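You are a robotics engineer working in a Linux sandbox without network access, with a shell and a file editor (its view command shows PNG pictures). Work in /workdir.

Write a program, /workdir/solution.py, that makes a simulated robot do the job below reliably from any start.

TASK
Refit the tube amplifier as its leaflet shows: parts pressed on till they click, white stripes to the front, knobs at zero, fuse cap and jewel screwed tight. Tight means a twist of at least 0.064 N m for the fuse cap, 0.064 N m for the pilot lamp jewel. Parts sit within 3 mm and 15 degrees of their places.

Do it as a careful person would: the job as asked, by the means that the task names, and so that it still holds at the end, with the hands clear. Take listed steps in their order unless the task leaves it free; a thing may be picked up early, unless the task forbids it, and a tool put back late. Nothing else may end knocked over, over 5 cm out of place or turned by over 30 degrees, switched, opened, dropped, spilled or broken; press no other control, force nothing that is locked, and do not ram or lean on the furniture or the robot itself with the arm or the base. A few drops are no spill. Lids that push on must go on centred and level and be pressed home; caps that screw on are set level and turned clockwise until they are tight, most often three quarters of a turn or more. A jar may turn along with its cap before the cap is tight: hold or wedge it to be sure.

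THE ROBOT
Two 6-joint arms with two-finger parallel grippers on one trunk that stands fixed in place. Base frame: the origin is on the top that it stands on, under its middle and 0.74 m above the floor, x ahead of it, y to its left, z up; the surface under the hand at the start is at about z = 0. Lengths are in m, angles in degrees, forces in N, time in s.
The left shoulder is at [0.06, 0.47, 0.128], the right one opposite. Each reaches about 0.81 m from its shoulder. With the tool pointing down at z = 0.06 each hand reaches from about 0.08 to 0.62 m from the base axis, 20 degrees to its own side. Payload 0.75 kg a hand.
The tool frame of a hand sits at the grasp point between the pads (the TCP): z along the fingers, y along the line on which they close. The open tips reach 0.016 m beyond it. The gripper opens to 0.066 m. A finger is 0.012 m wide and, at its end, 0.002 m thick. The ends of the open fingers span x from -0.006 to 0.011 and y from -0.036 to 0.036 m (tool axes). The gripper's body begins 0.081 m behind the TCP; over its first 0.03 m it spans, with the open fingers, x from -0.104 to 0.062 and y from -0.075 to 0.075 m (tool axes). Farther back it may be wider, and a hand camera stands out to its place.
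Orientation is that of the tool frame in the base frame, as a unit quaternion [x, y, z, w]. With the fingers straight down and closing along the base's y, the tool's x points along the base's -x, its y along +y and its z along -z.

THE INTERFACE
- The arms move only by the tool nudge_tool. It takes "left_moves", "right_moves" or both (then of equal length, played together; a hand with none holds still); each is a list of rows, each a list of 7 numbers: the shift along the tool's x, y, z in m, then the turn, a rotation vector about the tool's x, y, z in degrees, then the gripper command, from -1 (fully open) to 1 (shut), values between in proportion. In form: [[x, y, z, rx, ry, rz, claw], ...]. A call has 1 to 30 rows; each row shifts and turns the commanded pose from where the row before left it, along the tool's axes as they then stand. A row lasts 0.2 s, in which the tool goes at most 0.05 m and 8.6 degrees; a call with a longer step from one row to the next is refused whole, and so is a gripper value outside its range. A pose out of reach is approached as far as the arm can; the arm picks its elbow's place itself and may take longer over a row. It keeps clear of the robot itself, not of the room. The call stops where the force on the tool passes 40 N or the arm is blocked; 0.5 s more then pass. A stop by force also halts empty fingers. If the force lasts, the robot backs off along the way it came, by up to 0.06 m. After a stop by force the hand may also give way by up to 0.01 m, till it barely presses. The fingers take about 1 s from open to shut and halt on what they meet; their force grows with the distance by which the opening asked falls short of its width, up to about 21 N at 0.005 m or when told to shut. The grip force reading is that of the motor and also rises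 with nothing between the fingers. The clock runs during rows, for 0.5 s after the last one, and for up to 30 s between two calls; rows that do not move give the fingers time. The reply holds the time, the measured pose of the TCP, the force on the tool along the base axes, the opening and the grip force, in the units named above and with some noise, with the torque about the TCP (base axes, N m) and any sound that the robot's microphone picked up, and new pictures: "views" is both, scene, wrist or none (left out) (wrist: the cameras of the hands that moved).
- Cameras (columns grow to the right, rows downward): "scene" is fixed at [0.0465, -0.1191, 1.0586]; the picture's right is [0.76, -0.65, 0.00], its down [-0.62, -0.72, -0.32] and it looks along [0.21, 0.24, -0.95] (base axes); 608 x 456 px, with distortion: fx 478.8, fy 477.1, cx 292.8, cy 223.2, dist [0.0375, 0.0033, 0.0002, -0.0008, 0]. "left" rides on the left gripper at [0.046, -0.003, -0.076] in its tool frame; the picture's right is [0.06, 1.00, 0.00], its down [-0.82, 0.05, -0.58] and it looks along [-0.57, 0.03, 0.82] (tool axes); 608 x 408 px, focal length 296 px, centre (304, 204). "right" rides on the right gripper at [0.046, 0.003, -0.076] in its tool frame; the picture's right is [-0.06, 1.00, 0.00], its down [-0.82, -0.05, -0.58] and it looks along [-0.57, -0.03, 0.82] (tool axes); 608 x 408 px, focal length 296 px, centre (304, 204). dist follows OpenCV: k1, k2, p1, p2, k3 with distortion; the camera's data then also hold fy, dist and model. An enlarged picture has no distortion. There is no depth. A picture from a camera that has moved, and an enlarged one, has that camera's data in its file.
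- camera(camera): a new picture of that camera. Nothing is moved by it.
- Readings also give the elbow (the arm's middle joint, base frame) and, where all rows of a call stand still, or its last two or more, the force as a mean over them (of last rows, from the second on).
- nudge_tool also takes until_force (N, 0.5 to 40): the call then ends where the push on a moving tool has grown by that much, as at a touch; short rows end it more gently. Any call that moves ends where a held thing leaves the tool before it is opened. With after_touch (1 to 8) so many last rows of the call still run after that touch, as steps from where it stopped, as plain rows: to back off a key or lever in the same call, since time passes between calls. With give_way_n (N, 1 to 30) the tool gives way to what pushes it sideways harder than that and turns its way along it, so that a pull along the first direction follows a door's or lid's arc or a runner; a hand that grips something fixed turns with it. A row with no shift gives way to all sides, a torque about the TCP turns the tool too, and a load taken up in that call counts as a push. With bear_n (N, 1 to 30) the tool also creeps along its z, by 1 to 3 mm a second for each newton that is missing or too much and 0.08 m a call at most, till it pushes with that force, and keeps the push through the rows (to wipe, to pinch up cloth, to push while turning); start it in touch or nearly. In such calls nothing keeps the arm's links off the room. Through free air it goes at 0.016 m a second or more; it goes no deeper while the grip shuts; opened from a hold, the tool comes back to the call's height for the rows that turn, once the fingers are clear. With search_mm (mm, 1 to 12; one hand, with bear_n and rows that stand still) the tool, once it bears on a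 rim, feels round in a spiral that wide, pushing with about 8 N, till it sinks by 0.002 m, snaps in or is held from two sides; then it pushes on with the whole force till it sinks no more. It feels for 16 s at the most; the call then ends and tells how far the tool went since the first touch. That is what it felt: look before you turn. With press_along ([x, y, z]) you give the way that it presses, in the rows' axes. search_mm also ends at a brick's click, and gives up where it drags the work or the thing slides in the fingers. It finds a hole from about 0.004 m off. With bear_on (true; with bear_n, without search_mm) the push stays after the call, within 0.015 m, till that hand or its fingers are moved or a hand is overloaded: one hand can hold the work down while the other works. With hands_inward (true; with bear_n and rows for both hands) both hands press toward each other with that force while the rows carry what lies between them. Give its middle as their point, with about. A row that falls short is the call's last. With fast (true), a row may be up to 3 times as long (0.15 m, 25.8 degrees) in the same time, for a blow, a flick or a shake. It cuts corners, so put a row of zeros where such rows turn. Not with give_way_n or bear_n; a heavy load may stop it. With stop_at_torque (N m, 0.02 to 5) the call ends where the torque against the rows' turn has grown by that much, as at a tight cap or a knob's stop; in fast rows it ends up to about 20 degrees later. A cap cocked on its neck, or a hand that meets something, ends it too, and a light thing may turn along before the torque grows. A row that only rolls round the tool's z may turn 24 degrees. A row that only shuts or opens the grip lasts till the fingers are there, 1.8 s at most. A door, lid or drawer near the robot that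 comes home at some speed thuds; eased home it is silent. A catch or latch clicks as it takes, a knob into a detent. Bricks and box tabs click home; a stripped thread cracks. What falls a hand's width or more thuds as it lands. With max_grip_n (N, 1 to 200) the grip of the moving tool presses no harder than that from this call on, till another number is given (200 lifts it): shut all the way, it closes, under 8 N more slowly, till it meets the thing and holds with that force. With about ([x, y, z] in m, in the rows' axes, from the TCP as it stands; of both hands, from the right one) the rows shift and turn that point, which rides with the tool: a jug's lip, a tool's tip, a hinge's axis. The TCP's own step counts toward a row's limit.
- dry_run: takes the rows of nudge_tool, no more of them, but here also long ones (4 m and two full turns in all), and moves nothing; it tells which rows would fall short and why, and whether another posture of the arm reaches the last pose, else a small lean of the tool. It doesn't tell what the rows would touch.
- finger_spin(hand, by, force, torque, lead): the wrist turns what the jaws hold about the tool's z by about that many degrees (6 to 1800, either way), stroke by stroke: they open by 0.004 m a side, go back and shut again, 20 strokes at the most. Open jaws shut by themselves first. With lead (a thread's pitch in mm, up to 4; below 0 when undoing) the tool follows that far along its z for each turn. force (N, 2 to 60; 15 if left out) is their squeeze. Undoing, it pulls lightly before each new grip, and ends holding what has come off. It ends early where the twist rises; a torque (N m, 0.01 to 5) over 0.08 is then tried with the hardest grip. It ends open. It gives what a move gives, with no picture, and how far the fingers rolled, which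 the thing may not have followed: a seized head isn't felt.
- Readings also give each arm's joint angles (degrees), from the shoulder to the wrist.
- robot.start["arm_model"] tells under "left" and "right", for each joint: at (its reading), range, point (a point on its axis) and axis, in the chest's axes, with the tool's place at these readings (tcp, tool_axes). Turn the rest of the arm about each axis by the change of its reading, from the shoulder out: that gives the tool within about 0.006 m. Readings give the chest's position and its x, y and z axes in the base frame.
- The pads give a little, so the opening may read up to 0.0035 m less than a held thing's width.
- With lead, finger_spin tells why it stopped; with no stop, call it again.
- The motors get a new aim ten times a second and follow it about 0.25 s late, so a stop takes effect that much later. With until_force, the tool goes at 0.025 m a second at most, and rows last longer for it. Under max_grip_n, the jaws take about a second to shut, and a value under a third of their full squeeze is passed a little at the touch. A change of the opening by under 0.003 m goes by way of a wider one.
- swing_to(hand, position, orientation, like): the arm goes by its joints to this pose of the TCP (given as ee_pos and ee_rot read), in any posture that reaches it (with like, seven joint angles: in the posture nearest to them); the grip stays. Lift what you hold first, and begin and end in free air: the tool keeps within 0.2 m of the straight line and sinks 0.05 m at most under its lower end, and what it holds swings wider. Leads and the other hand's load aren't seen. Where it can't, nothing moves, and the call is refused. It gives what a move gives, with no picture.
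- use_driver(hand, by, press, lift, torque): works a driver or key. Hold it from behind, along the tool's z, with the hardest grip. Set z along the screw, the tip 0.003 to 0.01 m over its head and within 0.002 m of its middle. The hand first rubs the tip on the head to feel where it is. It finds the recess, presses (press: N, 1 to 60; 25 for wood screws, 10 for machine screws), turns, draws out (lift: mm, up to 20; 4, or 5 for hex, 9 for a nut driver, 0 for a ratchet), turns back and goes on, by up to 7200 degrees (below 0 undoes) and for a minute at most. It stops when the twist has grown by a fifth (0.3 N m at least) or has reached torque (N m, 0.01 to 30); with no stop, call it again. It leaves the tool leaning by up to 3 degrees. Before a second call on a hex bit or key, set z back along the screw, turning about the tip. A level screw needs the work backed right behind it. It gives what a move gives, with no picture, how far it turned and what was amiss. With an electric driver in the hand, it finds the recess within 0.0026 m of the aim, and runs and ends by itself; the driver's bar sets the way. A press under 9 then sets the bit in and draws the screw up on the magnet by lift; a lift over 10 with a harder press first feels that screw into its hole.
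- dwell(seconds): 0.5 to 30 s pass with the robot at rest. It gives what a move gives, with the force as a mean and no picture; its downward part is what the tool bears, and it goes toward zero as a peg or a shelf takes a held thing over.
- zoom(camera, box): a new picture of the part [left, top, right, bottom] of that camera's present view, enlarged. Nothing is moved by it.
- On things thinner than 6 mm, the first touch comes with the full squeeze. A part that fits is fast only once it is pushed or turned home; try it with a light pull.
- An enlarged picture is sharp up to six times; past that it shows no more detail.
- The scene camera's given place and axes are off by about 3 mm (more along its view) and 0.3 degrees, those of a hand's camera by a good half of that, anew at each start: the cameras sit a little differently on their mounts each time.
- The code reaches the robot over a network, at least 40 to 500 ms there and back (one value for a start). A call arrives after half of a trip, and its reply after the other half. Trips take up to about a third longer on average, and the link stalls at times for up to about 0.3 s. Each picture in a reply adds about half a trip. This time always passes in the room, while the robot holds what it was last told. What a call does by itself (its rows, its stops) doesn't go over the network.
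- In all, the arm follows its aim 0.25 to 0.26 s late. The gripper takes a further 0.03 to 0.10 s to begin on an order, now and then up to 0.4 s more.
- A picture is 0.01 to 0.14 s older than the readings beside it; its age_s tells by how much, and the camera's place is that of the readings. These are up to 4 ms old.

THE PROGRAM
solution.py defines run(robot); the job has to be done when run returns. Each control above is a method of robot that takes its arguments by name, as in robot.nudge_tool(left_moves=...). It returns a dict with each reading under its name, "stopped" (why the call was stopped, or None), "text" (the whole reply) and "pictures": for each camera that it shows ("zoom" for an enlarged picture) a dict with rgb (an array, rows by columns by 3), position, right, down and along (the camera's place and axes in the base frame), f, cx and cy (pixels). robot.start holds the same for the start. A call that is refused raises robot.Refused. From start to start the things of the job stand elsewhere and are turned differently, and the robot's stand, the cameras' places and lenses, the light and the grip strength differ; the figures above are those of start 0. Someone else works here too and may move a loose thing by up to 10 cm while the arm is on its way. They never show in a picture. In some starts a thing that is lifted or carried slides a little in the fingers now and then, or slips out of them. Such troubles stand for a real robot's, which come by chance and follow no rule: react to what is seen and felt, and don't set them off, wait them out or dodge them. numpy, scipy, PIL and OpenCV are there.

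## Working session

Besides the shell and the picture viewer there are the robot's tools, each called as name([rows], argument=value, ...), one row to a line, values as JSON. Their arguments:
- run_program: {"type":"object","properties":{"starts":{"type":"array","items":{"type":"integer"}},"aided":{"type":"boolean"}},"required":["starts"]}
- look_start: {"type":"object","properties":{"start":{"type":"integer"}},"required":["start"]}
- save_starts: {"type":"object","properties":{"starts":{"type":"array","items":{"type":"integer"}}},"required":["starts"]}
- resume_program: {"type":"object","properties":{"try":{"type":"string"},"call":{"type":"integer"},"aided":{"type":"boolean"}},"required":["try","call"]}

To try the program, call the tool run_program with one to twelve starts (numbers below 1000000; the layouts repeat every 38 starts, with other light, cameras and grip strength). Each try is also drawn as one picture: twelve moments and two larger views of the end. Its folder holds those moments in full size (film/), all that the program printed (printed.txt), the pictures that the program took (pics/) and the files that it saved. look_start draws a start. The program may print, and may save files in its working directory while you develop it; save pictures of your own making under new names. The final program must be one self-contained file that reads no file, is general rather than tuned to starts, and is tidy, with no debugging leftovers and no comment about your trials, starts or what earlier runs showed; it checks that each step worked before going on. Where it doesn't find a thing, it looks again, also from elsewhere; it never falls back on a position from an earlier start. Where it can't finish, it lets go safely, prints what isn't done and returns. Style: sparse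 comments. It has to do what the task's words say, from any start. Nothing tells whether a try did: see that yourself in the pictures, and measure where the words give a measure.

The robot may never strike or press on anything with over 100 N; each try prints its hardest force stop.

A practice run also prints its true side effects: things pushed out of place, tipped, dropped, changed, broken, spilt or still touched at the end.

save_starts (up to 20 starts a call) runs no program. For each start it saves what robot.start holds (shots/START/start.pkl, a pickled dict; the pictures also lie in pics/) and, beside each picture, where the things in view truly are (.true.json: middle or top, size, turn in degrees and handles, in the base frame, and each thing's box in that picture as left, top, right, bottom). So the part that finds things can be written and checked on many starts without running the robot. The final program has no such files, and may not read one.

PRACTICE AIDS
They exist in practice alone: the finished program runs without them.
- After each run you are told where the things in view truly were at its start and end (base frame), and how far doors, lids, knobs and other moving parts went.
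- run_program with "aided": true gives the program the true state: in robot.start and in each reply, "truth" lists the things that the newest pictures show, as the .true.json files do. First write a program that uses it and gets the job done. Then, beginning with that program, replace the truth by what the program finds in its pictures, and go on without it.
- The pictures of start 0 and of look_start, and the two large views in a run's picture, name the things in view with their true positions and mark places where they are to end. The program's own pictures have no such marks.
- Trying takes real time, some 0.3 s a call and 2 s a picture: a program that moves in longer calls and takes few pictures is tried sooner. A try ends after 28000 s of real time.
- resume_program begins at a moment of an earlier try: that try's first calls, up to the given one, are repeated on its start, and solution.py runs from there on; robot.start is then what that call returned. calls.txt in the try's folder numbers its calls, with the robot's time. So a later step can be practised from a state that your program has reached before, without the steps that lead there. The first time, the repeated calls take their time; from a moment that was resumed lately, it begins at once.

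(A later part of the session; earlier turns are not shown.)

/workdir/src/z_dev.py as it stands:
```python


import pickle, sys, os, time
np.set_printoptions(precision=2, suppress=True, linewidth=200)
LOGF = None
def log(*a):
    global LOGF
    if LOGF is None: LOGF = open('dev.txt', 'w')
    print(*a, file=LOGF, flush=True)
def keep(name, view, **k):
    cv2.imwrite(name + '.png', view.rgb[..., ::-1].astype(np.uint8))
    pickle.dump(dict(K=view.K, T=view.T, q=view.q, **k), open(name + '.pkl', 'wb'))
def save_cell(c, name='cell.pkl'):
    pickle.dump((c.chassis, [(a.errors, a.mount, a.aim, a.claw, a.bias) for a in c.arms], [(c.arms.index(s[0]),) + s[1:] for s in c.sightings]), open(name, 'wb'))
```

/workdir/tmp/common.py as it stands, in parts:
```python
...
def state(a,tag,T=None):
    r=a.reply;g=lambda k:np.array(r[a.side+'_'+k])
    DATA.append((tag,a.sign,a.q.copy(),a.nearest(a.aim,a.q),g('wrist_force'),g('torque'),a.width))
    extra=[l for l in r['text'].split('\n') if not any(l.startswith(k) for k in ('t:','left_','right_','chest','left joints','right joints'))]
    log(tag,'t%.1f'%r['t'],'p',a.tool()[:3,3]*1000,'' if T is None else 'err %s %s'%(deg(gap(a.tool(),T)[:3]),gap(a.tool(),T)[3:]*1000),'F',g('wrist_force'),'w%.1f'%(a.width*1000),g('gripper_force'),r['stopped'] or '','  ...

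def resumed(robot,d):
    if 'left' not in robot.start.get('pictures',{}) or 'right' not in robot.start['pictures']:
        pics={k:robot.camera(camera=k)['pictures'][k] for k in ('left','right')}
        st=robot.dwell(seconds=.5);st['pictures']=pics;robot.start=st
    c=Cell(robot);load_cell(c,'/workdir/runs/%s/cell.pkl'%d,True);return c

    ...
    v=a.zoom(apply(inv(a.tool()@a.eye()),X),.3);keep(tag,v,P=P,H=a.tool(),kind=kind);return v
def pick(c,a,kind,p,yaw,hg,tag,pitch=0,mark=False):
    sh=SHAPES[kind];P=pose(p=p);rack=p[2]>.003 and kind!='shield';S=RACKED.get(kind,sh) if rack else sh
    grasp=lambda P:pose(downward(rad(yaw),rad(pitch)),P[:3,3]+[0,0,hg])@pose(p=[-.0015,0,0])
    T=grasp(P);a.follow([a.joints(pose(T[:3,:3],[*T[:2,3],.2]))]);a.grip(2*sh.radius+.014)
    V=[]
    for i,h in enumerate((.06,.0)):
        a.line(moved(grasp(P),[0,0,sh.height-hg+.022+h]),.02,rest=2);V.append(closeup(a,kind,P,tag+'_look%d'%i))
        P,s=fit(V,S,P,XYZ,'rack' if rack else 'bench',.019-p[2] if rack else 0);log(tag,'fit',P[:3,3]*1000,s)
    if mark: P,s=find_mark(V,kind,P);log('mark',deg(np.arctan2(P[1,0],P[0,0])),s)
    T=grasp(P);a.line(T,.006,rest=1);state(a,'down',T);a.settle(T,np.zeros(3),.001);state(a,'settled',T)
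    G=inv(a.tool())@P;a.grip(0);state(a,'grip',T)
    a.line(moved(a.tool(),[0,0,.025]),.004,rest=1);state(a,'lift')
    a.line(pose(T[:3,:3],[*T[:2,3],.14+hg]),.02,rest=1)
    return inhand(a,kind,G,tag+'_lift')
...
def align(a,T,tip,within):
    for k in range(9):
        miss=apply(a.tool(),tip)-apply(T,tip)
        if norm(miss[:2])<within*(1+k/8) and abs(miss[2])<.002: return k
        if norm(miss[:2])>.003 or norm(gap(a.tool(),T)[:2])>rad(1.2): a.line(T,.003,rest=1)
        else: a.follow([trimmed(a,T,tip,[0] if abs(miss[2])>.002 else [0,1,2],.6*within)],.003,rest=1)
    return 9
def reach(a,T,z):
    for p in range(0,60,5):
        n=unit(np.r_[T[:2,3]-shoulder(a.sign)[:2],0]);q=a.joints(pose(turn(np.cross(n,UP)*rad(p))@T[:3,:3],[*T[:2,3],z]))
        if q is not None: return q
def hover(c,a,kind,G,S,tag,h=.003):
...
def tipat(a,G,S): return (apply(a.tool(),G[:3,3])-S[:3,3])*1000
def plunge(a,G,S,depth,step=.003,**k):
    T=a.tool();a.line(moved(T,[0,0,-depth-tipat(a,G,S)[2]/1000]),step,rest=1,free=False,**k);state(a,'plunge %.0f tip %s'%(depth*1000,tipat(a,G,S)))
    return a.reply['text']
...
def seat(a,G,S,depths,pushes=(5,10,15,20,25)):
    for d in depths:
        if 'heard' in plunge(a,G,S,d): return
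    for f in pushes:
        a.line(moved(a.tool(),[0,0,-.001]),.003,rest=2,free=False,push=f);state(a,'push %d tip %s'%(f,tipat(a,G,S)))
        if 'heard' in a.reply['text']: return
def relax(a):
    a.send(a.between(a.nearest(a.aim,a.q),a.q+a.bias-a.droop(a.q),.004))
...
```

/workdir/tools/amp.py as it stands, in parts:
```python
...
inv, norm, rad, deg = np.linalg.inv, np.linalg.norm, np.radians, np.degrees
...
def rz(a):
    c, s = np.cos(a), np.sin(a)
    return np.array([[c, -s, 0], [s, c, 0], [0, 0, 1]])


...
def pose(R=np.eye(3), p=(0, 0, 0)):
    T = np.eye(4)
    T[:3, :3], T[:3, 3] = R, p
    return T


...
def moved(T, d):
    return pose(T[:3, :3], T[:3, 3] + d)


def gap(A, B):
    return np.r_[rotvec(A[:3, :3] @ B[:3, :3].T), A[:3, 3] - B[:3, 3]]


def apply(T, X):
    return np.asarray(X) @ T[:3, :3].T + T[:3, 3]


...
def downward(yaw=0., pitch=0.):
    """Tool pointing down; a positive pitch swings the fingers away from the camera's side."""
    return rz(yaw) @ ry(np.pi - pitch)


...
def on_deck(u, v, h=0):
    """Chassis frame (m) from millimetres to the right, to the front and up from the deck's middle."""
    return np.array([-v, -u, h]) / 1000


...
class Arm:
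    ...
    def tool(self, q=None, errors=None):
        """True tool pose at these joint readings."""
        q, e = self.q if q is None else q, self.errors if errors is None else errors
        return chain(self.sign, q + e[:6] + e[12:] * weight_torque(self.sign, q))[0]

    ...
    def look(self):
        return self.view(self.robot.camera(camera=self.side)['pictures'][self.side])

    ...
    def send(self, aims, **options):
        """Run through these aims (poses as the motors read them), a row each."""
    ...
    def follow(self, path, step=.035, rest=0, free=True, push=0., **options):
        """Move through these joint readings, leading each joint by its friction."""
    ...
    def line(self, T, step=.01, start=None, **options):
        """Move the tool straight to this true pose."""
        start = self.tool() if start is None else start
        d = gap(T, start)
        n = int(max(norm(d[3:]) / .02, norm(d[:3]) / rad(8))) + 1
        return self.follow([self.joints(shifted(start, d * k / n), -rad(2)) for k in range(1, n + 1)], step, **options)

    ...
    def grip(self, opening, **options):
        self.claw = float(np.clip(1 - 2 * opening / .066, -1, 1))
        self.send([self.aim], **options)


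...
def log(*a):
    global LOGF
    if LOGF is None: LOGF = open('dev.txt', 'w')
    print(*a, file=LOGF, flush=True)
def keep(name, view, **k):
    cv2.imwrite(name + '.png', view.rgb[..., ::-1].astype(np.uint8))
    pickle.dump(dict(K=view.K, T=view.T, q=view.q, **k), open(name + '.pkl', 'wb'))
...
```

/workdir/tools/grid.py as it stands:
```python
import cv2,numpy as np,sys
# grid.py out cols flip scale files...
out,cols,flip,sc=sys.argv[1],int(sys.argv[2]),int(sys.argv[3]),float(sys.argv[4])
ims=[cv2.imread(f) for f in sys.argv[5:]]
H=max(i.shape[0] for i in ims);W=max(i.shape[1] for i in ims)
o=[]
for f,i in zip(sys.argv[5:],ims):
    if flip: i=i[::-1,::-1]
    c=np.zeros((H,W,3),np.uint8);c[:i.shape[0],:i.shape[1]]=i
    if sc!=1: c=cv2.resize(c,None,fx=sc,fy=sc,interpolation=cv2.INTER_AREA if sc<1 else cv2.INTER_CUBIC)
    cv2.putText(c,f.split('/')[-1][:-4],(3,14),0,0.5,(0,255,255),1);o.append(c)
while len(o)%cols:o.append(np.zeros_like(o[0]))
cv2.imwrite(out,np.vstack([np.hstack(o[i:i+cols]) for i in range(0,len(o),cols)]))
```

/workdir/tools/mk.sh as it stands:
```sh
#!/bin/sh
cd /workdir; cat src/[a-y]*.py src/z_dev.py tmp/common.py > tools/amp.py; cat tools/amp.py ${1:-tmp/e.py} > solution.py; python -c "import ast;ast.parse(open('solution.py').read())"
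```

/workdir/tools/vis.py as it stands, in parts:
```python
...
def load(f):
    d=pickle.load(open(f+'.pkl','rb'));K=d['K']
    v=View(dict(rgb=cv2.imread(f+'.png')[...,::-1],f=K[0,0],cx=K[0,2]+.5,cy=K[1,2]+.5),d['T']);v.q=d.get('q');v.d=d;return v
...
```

```bash
cd /workdir; ls -d runs/01[89]* runs/02*; for d in runs/*_start53 runs/*_start167; do echo == $d; cut -c1-190 $d/dev.txt; tail -3 $d/printed.txt; done
```

```text
runs/018_start129
runs/018_start167
runs/018_start205
runs/018_start53
runs/018_start91
== runs/018_start53
chassis [ 0.    0.   -0.49  0.77  0.75  0.  ]
0.4156331276603151
capacitor fit [199.63 340.    -0.29] 0.4498915150828957
capacitor fit [199.66 339.87  -0.01] 0.4075343680559282
mark -130.54911797514774 2.09386681788601
down t81.8 p [202.24 341.96  58.99] err [0.11 0.22 0.19] [ 1.43  1.12 -1.  ] F [ 0.  -0.8  1.8] w49.0 0.1  
settled t83.0 p [200.53 340.34  58.25] err [-0.29  0.5   0.83] [-0.28 -0.49 -1.73] F [ 0.9 -0.7  0.6] w49.0 0.1  
grip t83.9 p [200.35 340.37  57.71] err [-0.33  0.5   0.84] [-0.46 -0.47 -2.27] F [ 1.8 -0.7  5.2] w33.7 21.7  
lift t86.5 p [198.8  341.24  79.74]  F [-0.2  0.4 -2.3] w33.7 21.3  
capacitor_lift inhand [ 0.25 -0.43 56.22] d [-0.   -1.57 -0.   -0.14 -0.53 -2.05] 0.29200120117582656
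hover t94.9 p [336.06  10.02 142.31] err [-0.32  0.04  0.03] [ 2.31 -1.57  2.44] F [ 3.2 -5.   1. ] w33.7 21.2  
pnp shift [ 0.19 -0.19  0.59]
capacitor_hover inhand [-0.1  -0.27 55.97] d [ 0.   -0.3  -0.   -0.35  0.16 -0.25] 0.3909269725141387
align 3 [-0.09  0.14  2.34]
-- offset 1.3 [1.28 0.05 1.09]
plunge 7 tip [ 0.36 -0.9  -4.46] t108.3 p [334.07  10.53 123.77]  F [ 3.8 -7.1  0.4] w33.7 21.0  
up t109.9 p [333.88  10.92 132.96]  F [-2.5  5.1 -1.3] w33.7 20.9  
capacitor_c0 inhand [ 6.96 -0.71 54.33] d [ 0.    4.88 -0.    7.06 -0.43 -1.64] 0.46855965817360445
-- offset 2.3 [-1.29  1.87  2.79]
plunge 7 tip [2.06 0.87 2.04] t114.5 p [337.63  12.56 128.98]  F [ 0.6  0.7 15. ] w33.8 21.1  
up t116.2 p [337.08  10.9  139.33]  F [-3.   5.4 -2.3] w33.8 20.7  
capacitor_c1 inhand [ 8.89 -0.91 54.32] d [-0.    3.23  0.    1.92 -0.21 -0.02] 0.3085314105340706
-- offset 2.8 [-1.37 -2.43  2.27]
plunge 7 tip [ 2.11 -2.38  1.68] t125.7 p [336.4   10.29 128.94]  F [ 0.  -0.9 14.5] w33.8 21.5  
up t127.6 p [336.3   10.79 141.39]  F [ 0.8 -0.6 -3.1] w33.8 21.2  
capacitor_c2 inhand [ 6.01 -0.25 54.95] d [ 0.   -1.12  0.   -2.88  0.66  0.63] 0.39661239338606674
-- offset 2.8 [ 2.82 -0.4   2.69]
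plunge 7 tip [  0.35  -1.16 -10.63] t134.1 p [333.65  10.3  116.91]  F [ 0.  -1.1  0.4] w33.8 20.8  
up t135.8 p [334.23   9.67 131.97]  F [-1.2  0.1 -3.1] w33.8 20.7  
capacitor_c3 inhand [ 6.4  -0.24 54.69] d [-0.   -0.02  0.    0.39  0.01 -0.26] 0.3974999240373169
-- offset 3.5 [-1.86  2.95  2.6 ]
plunge 7 tip [0.2  2.81 1.4 ] t144.4 p [333.35  14.85 128.73]  F [ 1.   0.7 13.3] w33.8 21.3  
up t146.4 p [333.04  15.88 140.  ]  F [ 0.6 -0.7 -1.8] w33.8 22.0  
capacitor_c4 inhand [ 8.12 -0.37 54.02] d [-0.    2.38  0.    1.72 -0.12 -0.67] 0.3973143444660473
final [ 0.59 -0.02  1.31]
plunge 7 tip [ 0.28 -1.46 -7.33] t157.3 p [333.31  10.11 119.57]  F [ 0.2 -1.8  0.7] w33.8 20.8  
plunge 13 tip [ -0.14  -1.02 -11.85] t158.7 p [332.94  10.49 115.05]  F [-2.8  1.5  7.7] w33.8 21.0  heard: snap
relax t159.9 p [332.65  10.86 114.84]  F [ 1.2 -1.   1.4] w33.7 20.9  
open t160.9 p [333.    10.08 114.82]  F [ 1.3 -2.2  0.3] w46.7 0.0  
== runs/018_start167
chassis [ 0.    0.   -0.9   0.2   0.16  0.  ]
0.39166310259473863
knob fit [ 428.98 -145.58    1.42] 0.5320257674635068
knob fit [ 429.2  -145.66    1.26] 0.42606546041925814
mark 130.6749802183428 2.3437700748909265
down t87.3 p [ 429.95 -144.03   21.27] err [0.11 0.17 0.31] [-0.4   0.66  0.01] F [0.7 0.3 1.3] w37.0 0.1  
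settled t87.3 p [ 429.95 -144.03   21.27] err [0.11 0.17 0.31] [-0.4   0.66  0.01] F [0.7 0.3 1.3] w37.0 0.1  
grip t88.7 p [ 429.76 -144.39   19.3 ] err [0.19 0.06 0.25] [-0.59  0.3  -1.96] F [-0.6  0.4  6. ] w19.3 33.0  
lift t91.3 p [ 429.75 -145.65   42.69]  F [ 0.7  0.5 -1.9] w19.3 33.4  
knob_lift inhand [ 0.98  0.21 17.8 ] d [ 0.    0.13  0.   -0.62  1.02 -2.21] 0.20256631023631577
hover t99.9 p [279.28  29.03  98.02] err [ 0.06 -0.03 -0.25] [ 1.7  -1.03 -2.48] F [-0.3 -0.4 -0.3] w19.3 33.4  
pnp shift [ 0.32 -0.22 -0.53]
knob_hover inhand [ 1.67  0.84 18.64] d [-0.   -1.35 -0.    0.68  0.63  0.84] 0.30444580686018907
align 9 [-0.72 -0.22  1.77]
-- offset 1.4 [1.34 0.55 1.66]
plunge 6 tip [2.2  2.24 0.01] t130.7 p [281.17  32.33  88.8 ]  F [-0.6  0.5 14.1] w19.3 33.1  
up t132.8 p [281.65  32.26 101.37]  F [ 0.3  2.2 -0.2] w19.3 33.0  
knob_c0 inhand [ 1.51  0.98 17.95] d [ 0.   -0.97 -0.   -0.15  0.14 -0.69] 0.3031989532272159
-- offset 1.6 [-0.8   1.34  1.53]
plunge 6 tip [-0.45  0.78 -1.25] t143.1 p [278.92  30.9   86.79]  F [-0.4 -1.1 13.1] w19.3 33.0  
up t145.2 p [278.31  31.03  97.96]  F [ 1.1  1.7 -1.2] w19.3 32.6  
knob_c1 inhand [ 1.33  0.58 17.39] d [ 0.   -0.72 -0.   -0.18 -0.4  -0.56] 0.3138629873370408
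-- offset 2.3 [-0.98 -2.12  1.59]
plunge 6 tip [-0.46 -0.83 -6.31] t151.5 p [278.63  29.5   81.16]  F [2.  3.4 1.6] w19.3 32.8  
up t153.5 p [277.63  29.97  94.75]  F [ 0.  -0.5 -1.8] w19.3 33.3  
knob_c2 inhand [ 1.63  0.62 17.59] d [0.   0.15 0.   0.3  0.05 0.2 ] 0.3048670127385523
-- offset 3.3 [3.31 0.24 2.85]
plunge 6 tip [3.82 0.73 1.06] t171.6 p [283.03  31.17  88.73]  F [-1.7 -3.7  9.3] w19.3 32.9  
up t173.7 p [283.33  31.46 103.46]  F [1.8 5.  1.4] w19.3 33.2  
knob_c3 inhand [ 1.37  0.62 17.49] d [ 0.   -0.26 -0.   -0.27 -0.01 -0.1 ] 0.30630324721651125
-- offset 3.1 [-1.86  2.48  1.39]
plunge 6 tip [-1.    3.39  1.29] t181.0 p [278.05  33.8   88.86]  F [ 0.9 -0.3 13.3] w19.3 33.1  
up t183.0 p [277.52  33.49  95.1 ]  F [-2.5 -4.6 -0.4] w19.3 32.5  
knob_c4 inhand [ 1.34  0.67 17.78] d [-0.    0.11 -0.   -0.02  0.06  0.29] 0.3099926641439836
final [0.16 0.19 4.97]
plunge 6 tip [-0.03 -0.36 -8.84] t193.2 p [279.12  29.98  79.02]  F [-2.4 -1.9  0.1] w19.3 32.9  
plunge 10 tip [ -0.15  -0.24 -10.57] t194.5 p [278.97  30.1   77.29]  F [0.5 0.6 9.3] w19.3 32.9  heard: snap
relax t196.0 p [278.99  30.33  77.31]  F [0.5 2.5 5.7] w19.3 33.4  
open t197.1 p [278.52  30.19  77.45]  F [-1.3 -2.   0. ] w34.2 0.2  ls: cannot access 'runs/02*': No such file or directory
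```

```bash
cd /workdir && for d in runs/018_start91 runs/018_start129 runs/018_start205; do echo == $d; grep -v -E '^(up|down|settled|lift|hover|left_|right_|chest|t:|left j|right j)' $d/dev.txt | sed -E 's/ t[0-9.]+ p \[[^]]*\]//' | cut -c1-330; tail -3 $d/printed.txt; done
```

```text
== runs/018_start91
chassis [0.   0.   0.03 0.24 0.62 0.  ]
0.44525930696536065
fuse fit [294.11 280.93   3.65] 0.5727934718703878
fuse fit [294.22 280.68   3.08] 0.5786746120800724
grip err [ 0.09 -0.15 -0.21] [ 0.33 -0.19 -0.41] F [1.2 0.4 3.9] w4.8 30.2  
fuse_lift inhand [14.83 -0.24 38.58] d [-0.    0.71  0.    0.14 -0.46  1.07] 0.34606328024805333
fuse_hover inhand [14.54 -0.55 39.48] d [-0.   -0.16 -0.   -0.29 -0.31  0.91] 0.25345540478707973
align 6 [0.08 0.49 3.28]
-- offset 1.3 [1.29 0.08 4.06]
plunge 7 tip [ 2.05 -1.42 -4.25]  F [-1.6 -0.2  6.5] w4.8 29.8  
fuse_c0 inhand [14.18 -0.31 39.23] d [ 0.    0.31 -0.   -0.36  0.25 -0.26] 0.27329257362300846
-- offset 1.8 [-1.32  1.16  3.55]
plunge 7 tip [-0.41  0.19 -3.8 ]  F [ 0.7 -0.1  7. ] w4.8 30.3  
fuse_c1 inhand [13.95 -0.24 39.44] d [-0.    0.05  0.   -0.23  0.07  0.21] 0.28032056814903017
-- offset 2.6 [-1.68 -1.97  4.43]
plunge 7 tip [-0.1  -3.06 -4.92]  F [0.2 0.3 1.3] w4.8 30.2  
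fuse_c2 inhand [14.   -0.45 39.86] d [ 0.    0.35  0.    0.06 -0.21  0.42] 0.26298036261876706
-- offset 2.4 [2.42 0.34 2.63]
plunge 7 tip [ 2.32 -0.72 -4.45]  F [0.3 0.9 4.8] w4.8 30.4  
fuse_c3 inhand [13.65 -0.44 39.42] d [-0.    0.08 -0.   -0.35  0.01 -0.44] 0.2696297355829871
-- offset 3.3 [-1.94  2.67  1.17]
plunge 7 tip [-1.72  1.41 -3.81]  F [ 0.7 -0.2  6.5] w4.8 29.8  
fuse_c4 inhand [13.87 -0.51 39.77] d [ 0.   -0.09  0.    0.22 -0.07  0.35] 0.28858891501999195
final [-0.01 -0.53  3.27]
plunge 7 tip [ 0.81 -2.01 -4.27]  F [ 0.7 -0.3  5.9] w4.8 29.9  
plunge 12 tip [ -0.24  -3.68 -13.25]  F [ 0.8 -3.2  1.3] w4.8 30.5  
plunge 16 tip [ -0.15  -3.79 -15.76]  F [-0.1 -0.1  1.7] w4.8 30.5  
plunge 20 tip [ -0.12  -4.37 -19.12]  F [-1.4 -0.7  2.3] w4.8 30.2  
push 5 tip [ -0.34  -3.91 -22.2 ]  F [-0.4 -0.4  2.2] w4.8 29.6  
push 10 tip [ -0.19  -4.45 -22.34]  F [-1.  -1.9 10.4] w4.8 30.0  
push 15 tip [  0.09  -4.88 -22.37]  F [-0.5 -1.3 14.2] w4.8 30.0  
relax  F [ 0.5 -0.6 -0.2] w4.8 30.4  
open  F [ 1.1 -3.   0.5] w19.0 0.1  
cap fit [ 324.09 -166.87    1.94] 0.1625697494460249
cap fit [ 321.09 -169.02    0.32] 0.35193595345675327
grip err [ 0.21 -0.09 -0.12] [ 0.86  0.27 -0.16] F [1.  1.1 4.7] w22.8 30.7  
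cap_lift inhand [ 2.7  -0.65 19.41] d [-0.   -2.08 -0.    0.16 -0.69 -1.75] 0.3525717988732405
pnp shift [ 0.32 -0.39  0.05]
cap_hover inhand [ 2.67  0.04 19.76] d [ 0.   -0.42 -0.   -0.04  0.69  0.34] 0.3330133140747449
align 6 [-0.21  0.04  1.93]
plunge 2 tip [ 0.25  0.71 -2.39]  F [0.3 1.  5. ] w22.6 30.2  
plunge 5 tip [ 0.43  0.82 -2.52]  F [-0.4 -2.1  7.3] w22.6 29.8  
plunge 8 tip [ 1.21  1.34 -3.68]  F [-0.9 -3.   7.7] w22.6 29.7  
SCREW at t 294.0
spin tip [-5.49 -0.59 -2.69]  F [-0.5 -1.2  0.8] w35.5 0.0  fingers rolled: 180.0 strokes: 3
fingers rolled: 180.0
strokes: 3
spin tip [-4.58 -0.59 -1.88]  F [-0.1 -0.3 -1.2] w36.0 0.0  fingers rolled: 180.0 strokes: 3
fingers rolled: 180.0
strokes: 3
spin tip [-6.68 -2.2  -5.51]  F [ 0.3 -1.   0. ] w34.6 0.0  fingers rolled: 180.0 strokes: 3
fingers rolled: 180.0
strokes: 3
spin tip [-6.53 -1.4  -7.5 ]  F [-0.4 -0.4 -0.1] w34.6 0.1  fingers rolled: 180.0 strokes: 3
fingers rolled: 180.0
strokes: 3
== runs/018_start129
chassis [ 0.    0.   -0.78 -0.47  0.05  0.  ]
0.398677507240549
bulb fit [173.87 109.17   0.64] 0.3468610427158104
bulb fit [173.65 109.21   1.52] 0.314418729943515
grip err [-0.19 -0.21 -0.22] [-0.49  0.09 -2.21] F [ 0.  -0.7  5.6] w10.8 28.9  
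bulb_lift inhand [ 0.69  0.14 29.8 ] d [ 0.    0.44  0.   -0.72 -0.23  0.48] 0.37442195268097556
pnp shift [-0.28 -0.24  0.4 ]
bulb_hover inhand [ 0.6   0.24 29.88] d [ 0.    0.14  0.   -0.09  0.09  0.08] 0.311793275447091
align 6 [-0.34 -0.01  3.1 ]
-- offset 1.9 [ 1.83 -0.28  3.89]
plunge 6 tip [ 2.67 -2.69 -1.49]  F [0.1 0.7 8.4] w10.8 29.2  
bulb_c0 inhand [ 0.57  0.24 29.87] d [ 0.    0.13 -0.   -0.03  0.   -0.  ] 0.3058938286383368
-- offset 1.7 [-0.57  1.64  1.44]
plunge 6 tip [-1.28 -0.05 -6.88]  F [ 1.1 -1.8  2.1] w10.8 29.4  
bulb_c1 inhand [ 3.79 -0.38 28.72] d [ 0.    3.48  0.    3.22 -0.62 -1.15] 0.2661361378127144
-- offset 2.4 [-1.11 -2.17  2.11]
plunge 6 tip [-0.76 -2.38 -0.68]  F [-0.4  1.1 11.7] w10.8 28.7  
bulb_c2 inhand [ 0.9   0.28 29.38] d [-0.   -2.96  0.   -2.89  0.66  0.66] 0.2850269289888119
-- offset 3.0 [2.95 0.46 3.6 ]
plunge 6 tip [ 4.28 -2.02 -1.  ]  F [ 0.6 -1.6 11.9] w10.8 29.4  
bulb_c3 inhand [ 0.44  0.19 29.67] d [ 0.   -0.33  0.   -0.46 -0.08  0.29] 0.30963397800107106
final [0.14 0.32 3.37]
plunge 6 tip [-1.21 -0.88 -6.6 ]  F [-0.5 -0.1  0.1] w10.8 28.7  
plunge 10 tip [ -1.04  -1.03 -10.17]  F [-0.8 -0.2  1.3] w10.8 28.9  
push 5 tip [ -1.48  -0.9  -11.25]  F [-2.1  2.5  6.2] w10.8 29.5  heard: snap
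relax  F [ 0.5  2.9 -2.2] w10.8 28.1  
open  F [-1.   1.7 -0.1] w24.9 0.1  
jewel fit [ 427.61 -187.61    0.54] 0.4618575203477788
jewel fit [ 427.83 -187.68    0.6 ] 0.4427536690578899
grip err [ 0.3   0.07 -0.31] [-0.14 -0.62 -3.42] F [2.1 1.1 5.1] w22.4 28.9  
jewel_lift inhand [ 1.76  0.09 15.64] d [-0.   -2.62 -0.    1.19 -0.01 -3.52] 0.36439312484674685
pnp shift [ 0.4  -0.47  0.22]
jewel_hover inhand [ 1.07 -0.33 15.94] d [-0.   -1.77  0.   -0.69 -0.42  0.3 ] 0.3887068015603091
align 1 [-0.01  0.42  3.05]
plunge 2 tip [-1.08  0.06 -1.53]  F [-0.6  0.8  1.7] w21.3 29.3  
plunge 5 tip [-1.48 -0.01 -3.25]  F [-0.7  0.1 12.3] w21.3 28.8  
plunge 8 tip [-1.43 -0.04 -3.18]  F [-2.  -1.6 12.7] w21.3 28.9  
SCREW at t 207.0
spin tip [-3.85  1.62 -6.95]  F [-0.6 -0.6  0.5] w34.8 0.0  fingers rolled: 180.0 strokes: 5
fingers rolled: 180.0
strokes: 5
spin tip [-0.55 -1.25 -7.04]  F [ 0.8  3.3 -0.5] w34.8 0.1 the twist at the wrist rose to the torque asked for fingers rolled: 80.0 strokes: 2 stopped: the twist at the wrist rose to the torque asked for
fingers rolled: 80.0
strokes: 2
stopped: the twist at the wrist rose to the torque asked for
spin tip [-0.47 -0.88 -7.46]  F [1.1 2.  1. ] w22.2 13.4 the jaws are shut, and hold nothing fingers rolled: 0.0 strokes: 0 stopped: the jaws are shut, and hold nothing
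fingers rolled: 0.0
strokes: 0
stopped: the jaws are shut, and hold nothing
spin tip [-1.51 -1.36 -6.59]  F [-0.6 -1.2 -0.3] w35.2 0.0 the twist at the wrist rose to the torque asked for fingers rolled: 0.0 strokes: 2 stopped: the twist at the wrist rose to the torque asked for
fingers rolled: 0.0
strokes: 2
stopped: the twist at the wrist rose to the torque asked for
== runs/018_start205
chassis [ 0.    0.   -0.22 -0.47 -0.3   0.  ]
0.4306631779655078
preamp fit [347.61 386.52  12.84] 0.48114721451042836
preamp fit [347.65 386.35  12.2 ] 0.467727564517193
grip err [ 0.14  0.63 -0.08] [-1.61 -0.15 -2.01] F [-0.9 -0.4  0.3] w19.9 33.0  
preamp_lift inhand [ 0.68  0.07 41.02] d [-0.    0.74 -0.   -0.02 -0.18 -0.95] 0.4090843815848581
pnp shift [-0.06 -0.4   0.13]
preamp_hover inhand [ 0.62  0.26 41.5 ] d [-0.   -0.   -0.   -0.06  0.2   0.48] 0.42623765988876217
align 1 [0.19 0.38 1.87]
-- offset 2.0 [1.96 0.38 1.53]
plunge 8 tip [ 2.64 -0.44 -7.23]  F [ 1.  -0.5  1. ] w19.9 32.7  
preamp_c0 inhand [ 0.79  0.07 41.13] d [ 0.    0.   -0.    0.17 -0.2  -0.37] 0.38978719686474766
-- offset 2.4 [-1.06  2.15  1.98]
plunge 8 tip [-0.95  1.38 -6.88]  F [-0.1 -0.7  3.2] w19.9 33.2  
preamp_c1 inhand [ 0.52  0.27 41.12] d [ 0.   -0.09  0.   -0.27  0.21 -0.  ] 0.3756836684853174
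-- offset 2.5 [-1.59 -1.88  4.63]
plunge 8 tip [-1.66 -2.13 -7.1 ]  F [0.6 0.6 7.6] w19.9 33.1  
preamp_c2 inhand [ 0.55  0.14 41.06] d [-0.    0.11  0.    0.03 -0.13 -0.07] 0.3758704880383985
-- offset 2.8 [2.81 0.4  2.76]
plunge 8 tip [ 3.25 -0.56 -7.24]  F [ 0.5 -0.2  6. ] w19.9 33.0  
preamp_c3 inhand [ 0.53  0.19 40.98] d [ 0.   -0.05  0.   -0.02  0.05 -0.07] 0.38412492728054426
final [ 0.04 -0.09  3.34]
plunge 7 tip [ 0.48  0.12 -6.36]  F [ 0.5 -1.   0.7] w19.9 32.8  
plunge 14 tip [  0.53   0.06 -13.32]  F [ 0.5 -0.4  2.9] w19.9 33.0  
push 5 tip [  0.2    0.19 -14.11]  F [-0.8 -0.2  6.9] w19.9 33.7  heard: snap
relax  F [ 0.2 -0.5 -2.7] w19.9 33.1  
open  F [-0.5  0.  -0.8] w34.0 0.0  
shield fit [484.68 183.2    1.05] 0.6468140112503081
shield fit [484.73 183.23   0.37] 0.5767384736428265
grip err [-0.05 -0.49 -0.43] [0.91 0.33 0.51] F [ 2.7 -1.8 -0.4] w27.3 34.0  
shield_lift inhand [ 2.34  0.02 50.67] d [ 0.    0.14 -0.    0.57  0.85  0.36] 0.3615626758817785
pnp shift [ 0.04 -0.08  0.21]
shield_hover inhand [ 2.66 -0.09 51.13] d [ 0.    0.6  -0.    0.33 -0.11  0.46] 0.4124778280254774
align 1 [0.03 0.06 2.89]
shield [ -0.67   0.68 -11.95]  F [ 0.5 -1.   0.7] w27.3 33.0  
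shield [ -0.39   0.16 -20.25]  F [0.8 0.7 1.6] w27.3 32.9  
shield [ -0.21  -0.25 -29.85]  F [-1.   0.2  0.6] w27.3 33.5  
shield [  0.35   0.11 -42.68]  F [ 0.6 -1.3  1.5] w27.3 32.9  
aligned [  0.15   0.32 -38.5 ]  F [-1.2  1.9 -1.2] w27.3 33.2  
open  F [-1.8  1.9 -0.2] w38.4 0.0  
plunge 0 tip [0.77 0.02 1.32]  F [ 0.7 -0.5  1.5] w18.5 0.1  
push 5 tip [ 0.42  0.56 -1.46]  F [-0.7  0.5  3.9] w18.7 0.5  heard: snap
relax  F [ 1.5 -1.9  1.4] w18.5 0.2  
open  F [ 2.  -1.5 -0.1] w40.5 0.0  
```

```bash
cd /workdir/runs && python ../tools/grid.py /workdir/tmp/g.png 4 0 0.7 018_start91/{fuse_hover,fuse_c2,fuse_in,fuse_out,cap_hover,cap_set,cap_spin0,cap_out}.png 018_start129/{bulb_out,jewel_set,jewel_spin0,jewel_out}.png 018_start167/{knob_hover,knob_out}.png 018_start53/{capacitor_hover,capacitor_c0}.png
```

```text
(no output)
```

View /workdir/tmp/g.png

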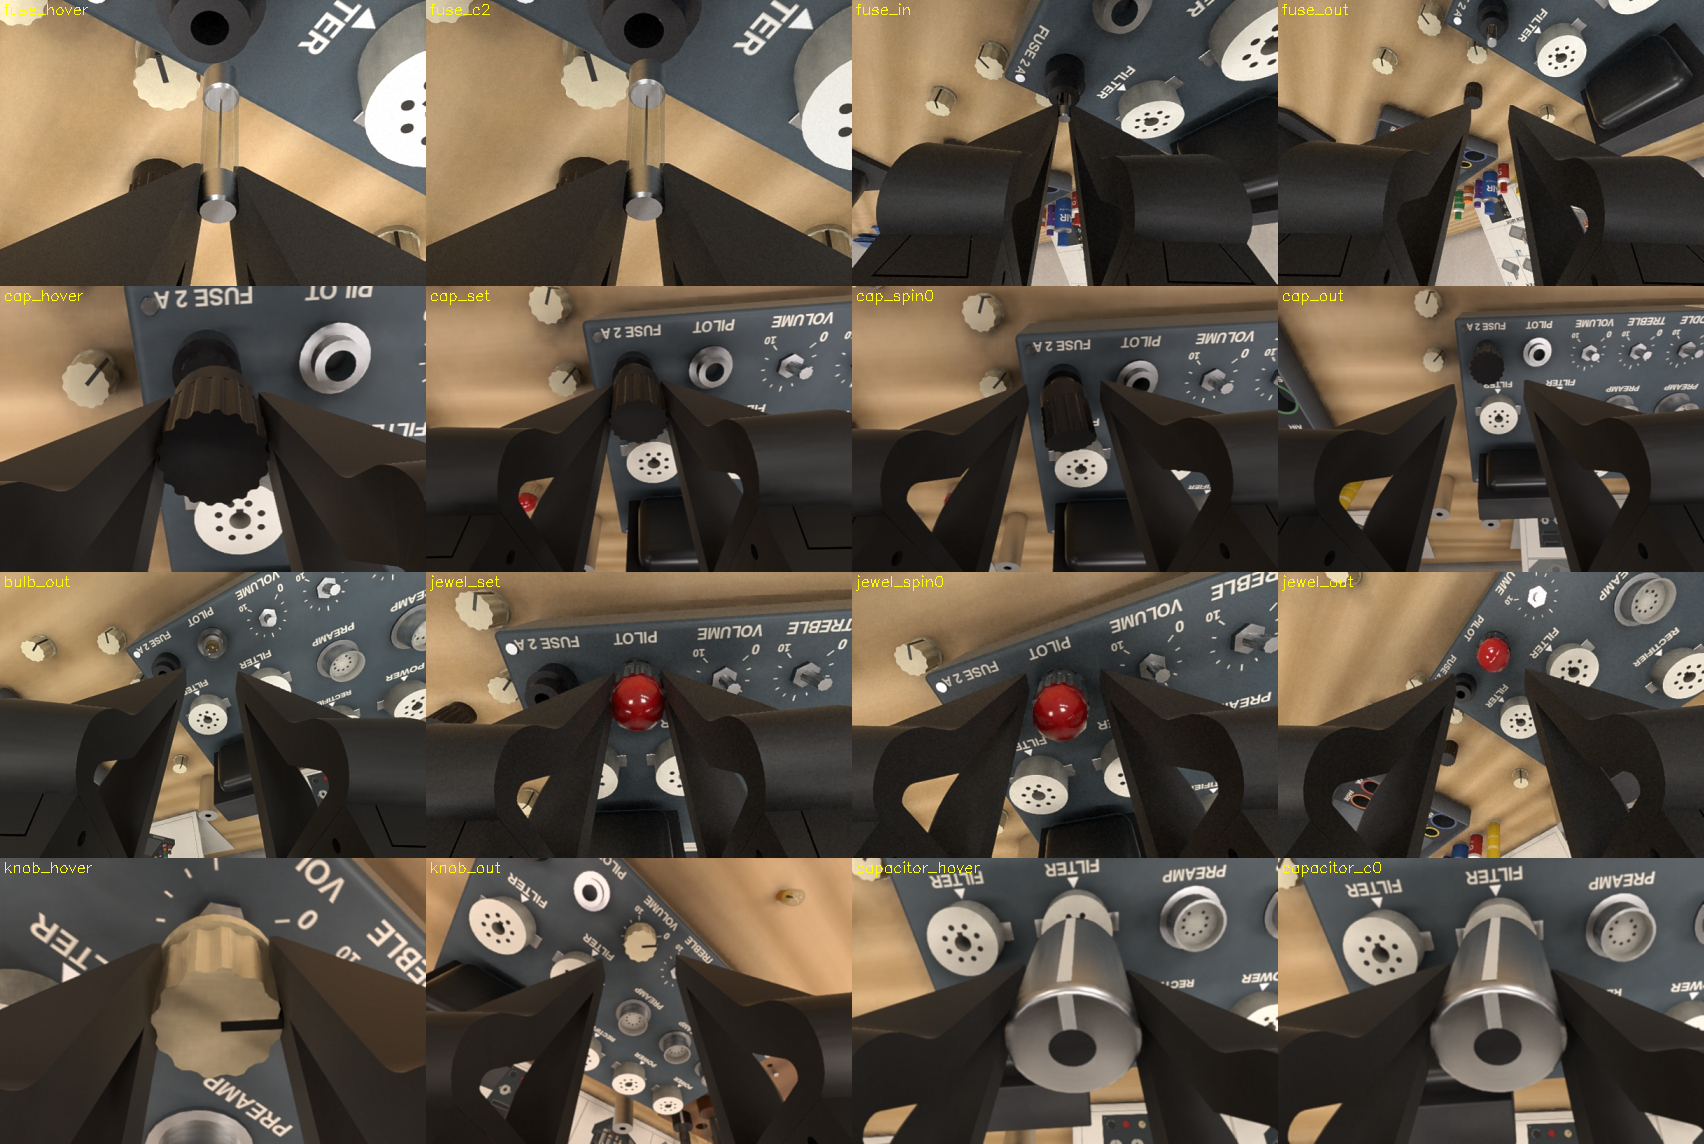

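```bash
cd /workdir
ls pics tmp | head -80; grep -n -E ' (20[0-9]|29[0-5]|17[0-9]|26[0-9]|25[0-9])\.[0-9] s' runs/018_start91/calls.txt | sed -n '10,60p' | cut -d: -f2 | tr '\n' ';'; echo; grep -E 'open|down' runs/018_start91/dev.txt | cut -c1-40;  grep -E 'open|down' runs/018_start129/dev.txt | cut -c1-40; grep -E ' 1[67][0-9]\.[0-9] s' runs/018_start129/calls.txt | tr '\n' ';'
```

```text
pics:

tmp:
a.png
b.png
ba.pkl
ba.py
c.png
circ.py
common.py
d.png
e.py
fk1.py
fk2.py
fr.py
g.png
k.py
loc1.pkl
loc1.py
m.py
m1.py
m2.py
mosaic0.png
mosaic1.png
o.py
opt.py
scene_0.png
scene_12.png
scene_24.png
scene_36.png
sfm0.py
sfm1.pkl
sfm1.py
sfm2.py
t.py
v.py
109 206.7 s nudge_tool;110 209.0 s nudge_tool;111 209.3 s zoom;133 250.2 s nudge_tool;134 252.9 s nudge_tool;135 254.4 s nudge_tool;136 256.9 s nudge_tool;137 257.4 s zoom;138 259.9 s nudge_tool;139 260.2 s zoom;140 263.0 s nudge_tool;141 264.5 s nudge_tool;142 267.4 s nudge_tool;143 269.7 s nudge_tool;157 290.9 s nudge_tool;158 292.3 s nudge_tool;159 294.0 s nudge_tool;160 294.4 s camera;
down t98.5 p [295.12 280.    43.35] err 
open t241.1 p [277.25 -58.53  98.05]  F 
down t263.0 p [ 323.07 -167.54   21.49] 
down t82.1 p [173.93 107.87  30.85] err 
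open t169.4 p [274.23 -15.51  86.09]  F 
down t187.1 p [ 428.75 -187.72   19.93] 
108 160.9 s nudge_tool;109 161.8 s nudge_tool;110 163.8 s nudge_tool;111 165.2 s nudge_tool;112 166.9 s nudge_tool;113 167.0 s camera;114 168.4 s nudge_tool;115 169.4 s nudge_tool;116 172.2 s nudge_tool;117 172.2 s camera;118 173.6 s nudge_tool;119 177.0 s nudge_tool;120 179.3 s nudge_tool;
```

```bash
cd /workdir && sed -i 's/def pick(c,a,kind,p,yaw,hg,tag,pitch=0,mark=False):/def pick(c,a,kind,p,yaw,hg,tag,pitch=0,mark=False,off=.0015):/; s/@pose(p=\[-.0015,0,0\])/@pose(p=[-off,0,0])/' tmp/common.py && cat > tmp/e.py <<'EOF'
def run(robot):
    n=int(os.getcwd().split('start')[-1])
    c=resumed(robot,'018_start%d'%n);L,R=c.arms;a=R;C0=pickle.load(open('/workdir/runs/008_start15/cell.pkl','rb'))[0];D=c.chassis@inv(C0)
    kind,p,place=('cap',[.3211,-.1695,.001],(124,66,21.6)) if n==91 else ('jewel',[.4287,-.188,.001],(82.55,66,11.1))
    if n==91:
        G2=pose(p=[.0025,0,.016]);S2=c.chassis@pose(p=on_deck(124,66,33));T=pose(downward(rad(20)),S2[:3,3])@inv(G2);a.follow([reach(a,T,.2)]);a.grip(0);a.line(moved(T,[0,0,.012]));align(a,moved(T,[0,0,.004]),G2[:3,3],.0006);keep('fuse_over',a.look())
        seat(a,G2,S2,[0]);keep('fuse_pressed',a.look());relax(a);a.line(moved(T,[0,0,.06]));a.follow([reach(a,T,.2)])
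    G=pick(c,a,kind,apply(D,p),40,.021,kind,off=0)
    S=c.chassis@pose(p=on_deck(*place));T=S@inv(G);S=S@pose(rz(rad(25)-np.arctan2(-T[1,0],-T[0,0])))
    G,S=hover(c,a,kind,G,S,kind);plunge(a,G,S,.005);keep('set',a.look())
    def roll(by,step,**k):
        q0=a.q[5];A=a.aim;m=int(abs(by)/step+.99);a.send([A@pose(rz(rad(by*i/m))) for i in range(1,m+1)]+[A@pose(rz(rad(by)))]*(0 if k else 2),**k);
        lag=deg(gap(A@pose(rz(rad(by))),a.reading)[2]);state(a,'roll %d did %.1f lag %.2f tq %s tip %s'%(by,deg(a.q[5]-q0),lag,a.reply['right_torque'],tipat(a,G,S)))
    def regrip(back,f):
        a.grip(.033);roll(-back,20);a.grip(0,max_grip_n=f);state(a,'regrip')
    for k in range(12):
        A=a.aim;roll(50,8,stop_at_torque=.08);keep('stroke%d'%k,a.look())
        if a.reply['stopped']:
            log('aim vs before',gap(a.aim,A)*1000);break
        if k==0: relax(a)
        regrip(50,10)
    for f in(4,7,10,14,20,40):
        a.grip(.033);a.aim=A;a.send([A]) if norm(gap(A,a.reading)[:3])<rad(8) else (setattr(a,'aim',a.reading),roll(-deg(abs(gap(A,a.reading)[2])),20))
        A=a.aim;a.grip(0,max_grip_n=f);state(a,'grip %d tq %s'%(f,a.reply['right_torque']))
        for _ in range(4): roll(1.5,1.5)
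        keep('f%d'%f,a.look());roll(-6,6)
    a.grip(.035,max_grip_n=200);a.line(moved(a.tool(),[0,0,.06]));keep('out',a.look())
EOF
tools/mk.sh
```

```text
(no output)
```

resume_program(try="runs/018_start91", call=133)

```text
start 91: the program ran to its end; ended at 514 s after 167 calls; force stops 0; side effects: none; picture: runs/019_start91/film.png
truly, at the start (base frame, m): power tube middle [0.457, 0.383, 0.057], turned -70.0 degrees; power tube middle [0.403, 0.277, 0.057], turned -125.0 degrees; rectifier tube middle [0.457, 0.277, 0.052], turned -40.0 degrees; filter capacitor middle [0.2, 0.337, 0.038], turned -40.0 degrees; filter capacitor middle [0.137, 0.345, 0.038], turned -157.0 degrees; preamp tube middle [0.403, 0.33, 0.042], turned -90.0 degrees; tube shield middle [0.489, -0.135, 0.032], turned -67.0 degrees; preamp tube middle [0.349, 0.383, 0.042], turned -50.0 degrees; tube shield middle [0.485, 0.179, 0.032], turned -162.0 degrees; preamp tube middle [0.349, 0.277, 0.042], turned -10.0 degrees; tube shield middle [0.518, -0.063, 0.032], turned -58.0 degrees; amplifier knob middle [0.137, -0.058, 0.01], turned -145.0 degrees; amplifier knob middle [0.239, -0.114, 0.01], turned -75.0 degrees; amplifier knob middle [0.29, -0.117, 0.01], turned -92.0 degrees; amplifier knob middle [0.211, -0.186, 0.01], turned -119.0 degrees; amplifier knob middle [0.425, -0.15, 0.01], turned -94.0 degrees
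truly, at the end (base frame, m): power tube middle [0.457, 0.383, 0.057], turned -70.0 degrees; power tube middle [0.403, 0.277, 0.057], turned -125.0 degrees; rectifier tube middle [0.457, 0.277, 0.052], turned -40.0 degrees; filter capacitor middle [0.2, 0.337, 0.038], turned -40.0 degrees; filter capacitor middle [0.137, 0.345, 0.038], turned -157.0 degrees; preamp tube middle [0.403, 0.33, 0.042], turned -90.0 degrees; tube shield middle [0.489, -0.135, 0.032], turned -67.0 degrees; preamp tube middle [0.349, 0.383, 0.042], turned -50.0 degrees; tube shield middle [0.485, 0.179, 0.032], turned -162.0 degrees; preamp tube middle [0.349, 0.277, 0.042], turned -10.0 degrees; tube shield middle [0.518, -0.063, 0.032], turned -58.0 degrees; amplifier knob middle [0.137, -0.058, 0.01], turned -145.0 degrees; amplifier knob middle [0.239, -0.114, 0.01], turned -75.0 degrees; amplifier knob middle [0.29, -0.117, 0.01], turned -92.0 degrees; amplifier knob middle [0.211, -0.186, 0.01], turned -119.0 degrees; amplifier knob middle [0.425, -0.15, 0.01], turned -94.0 degrees
```

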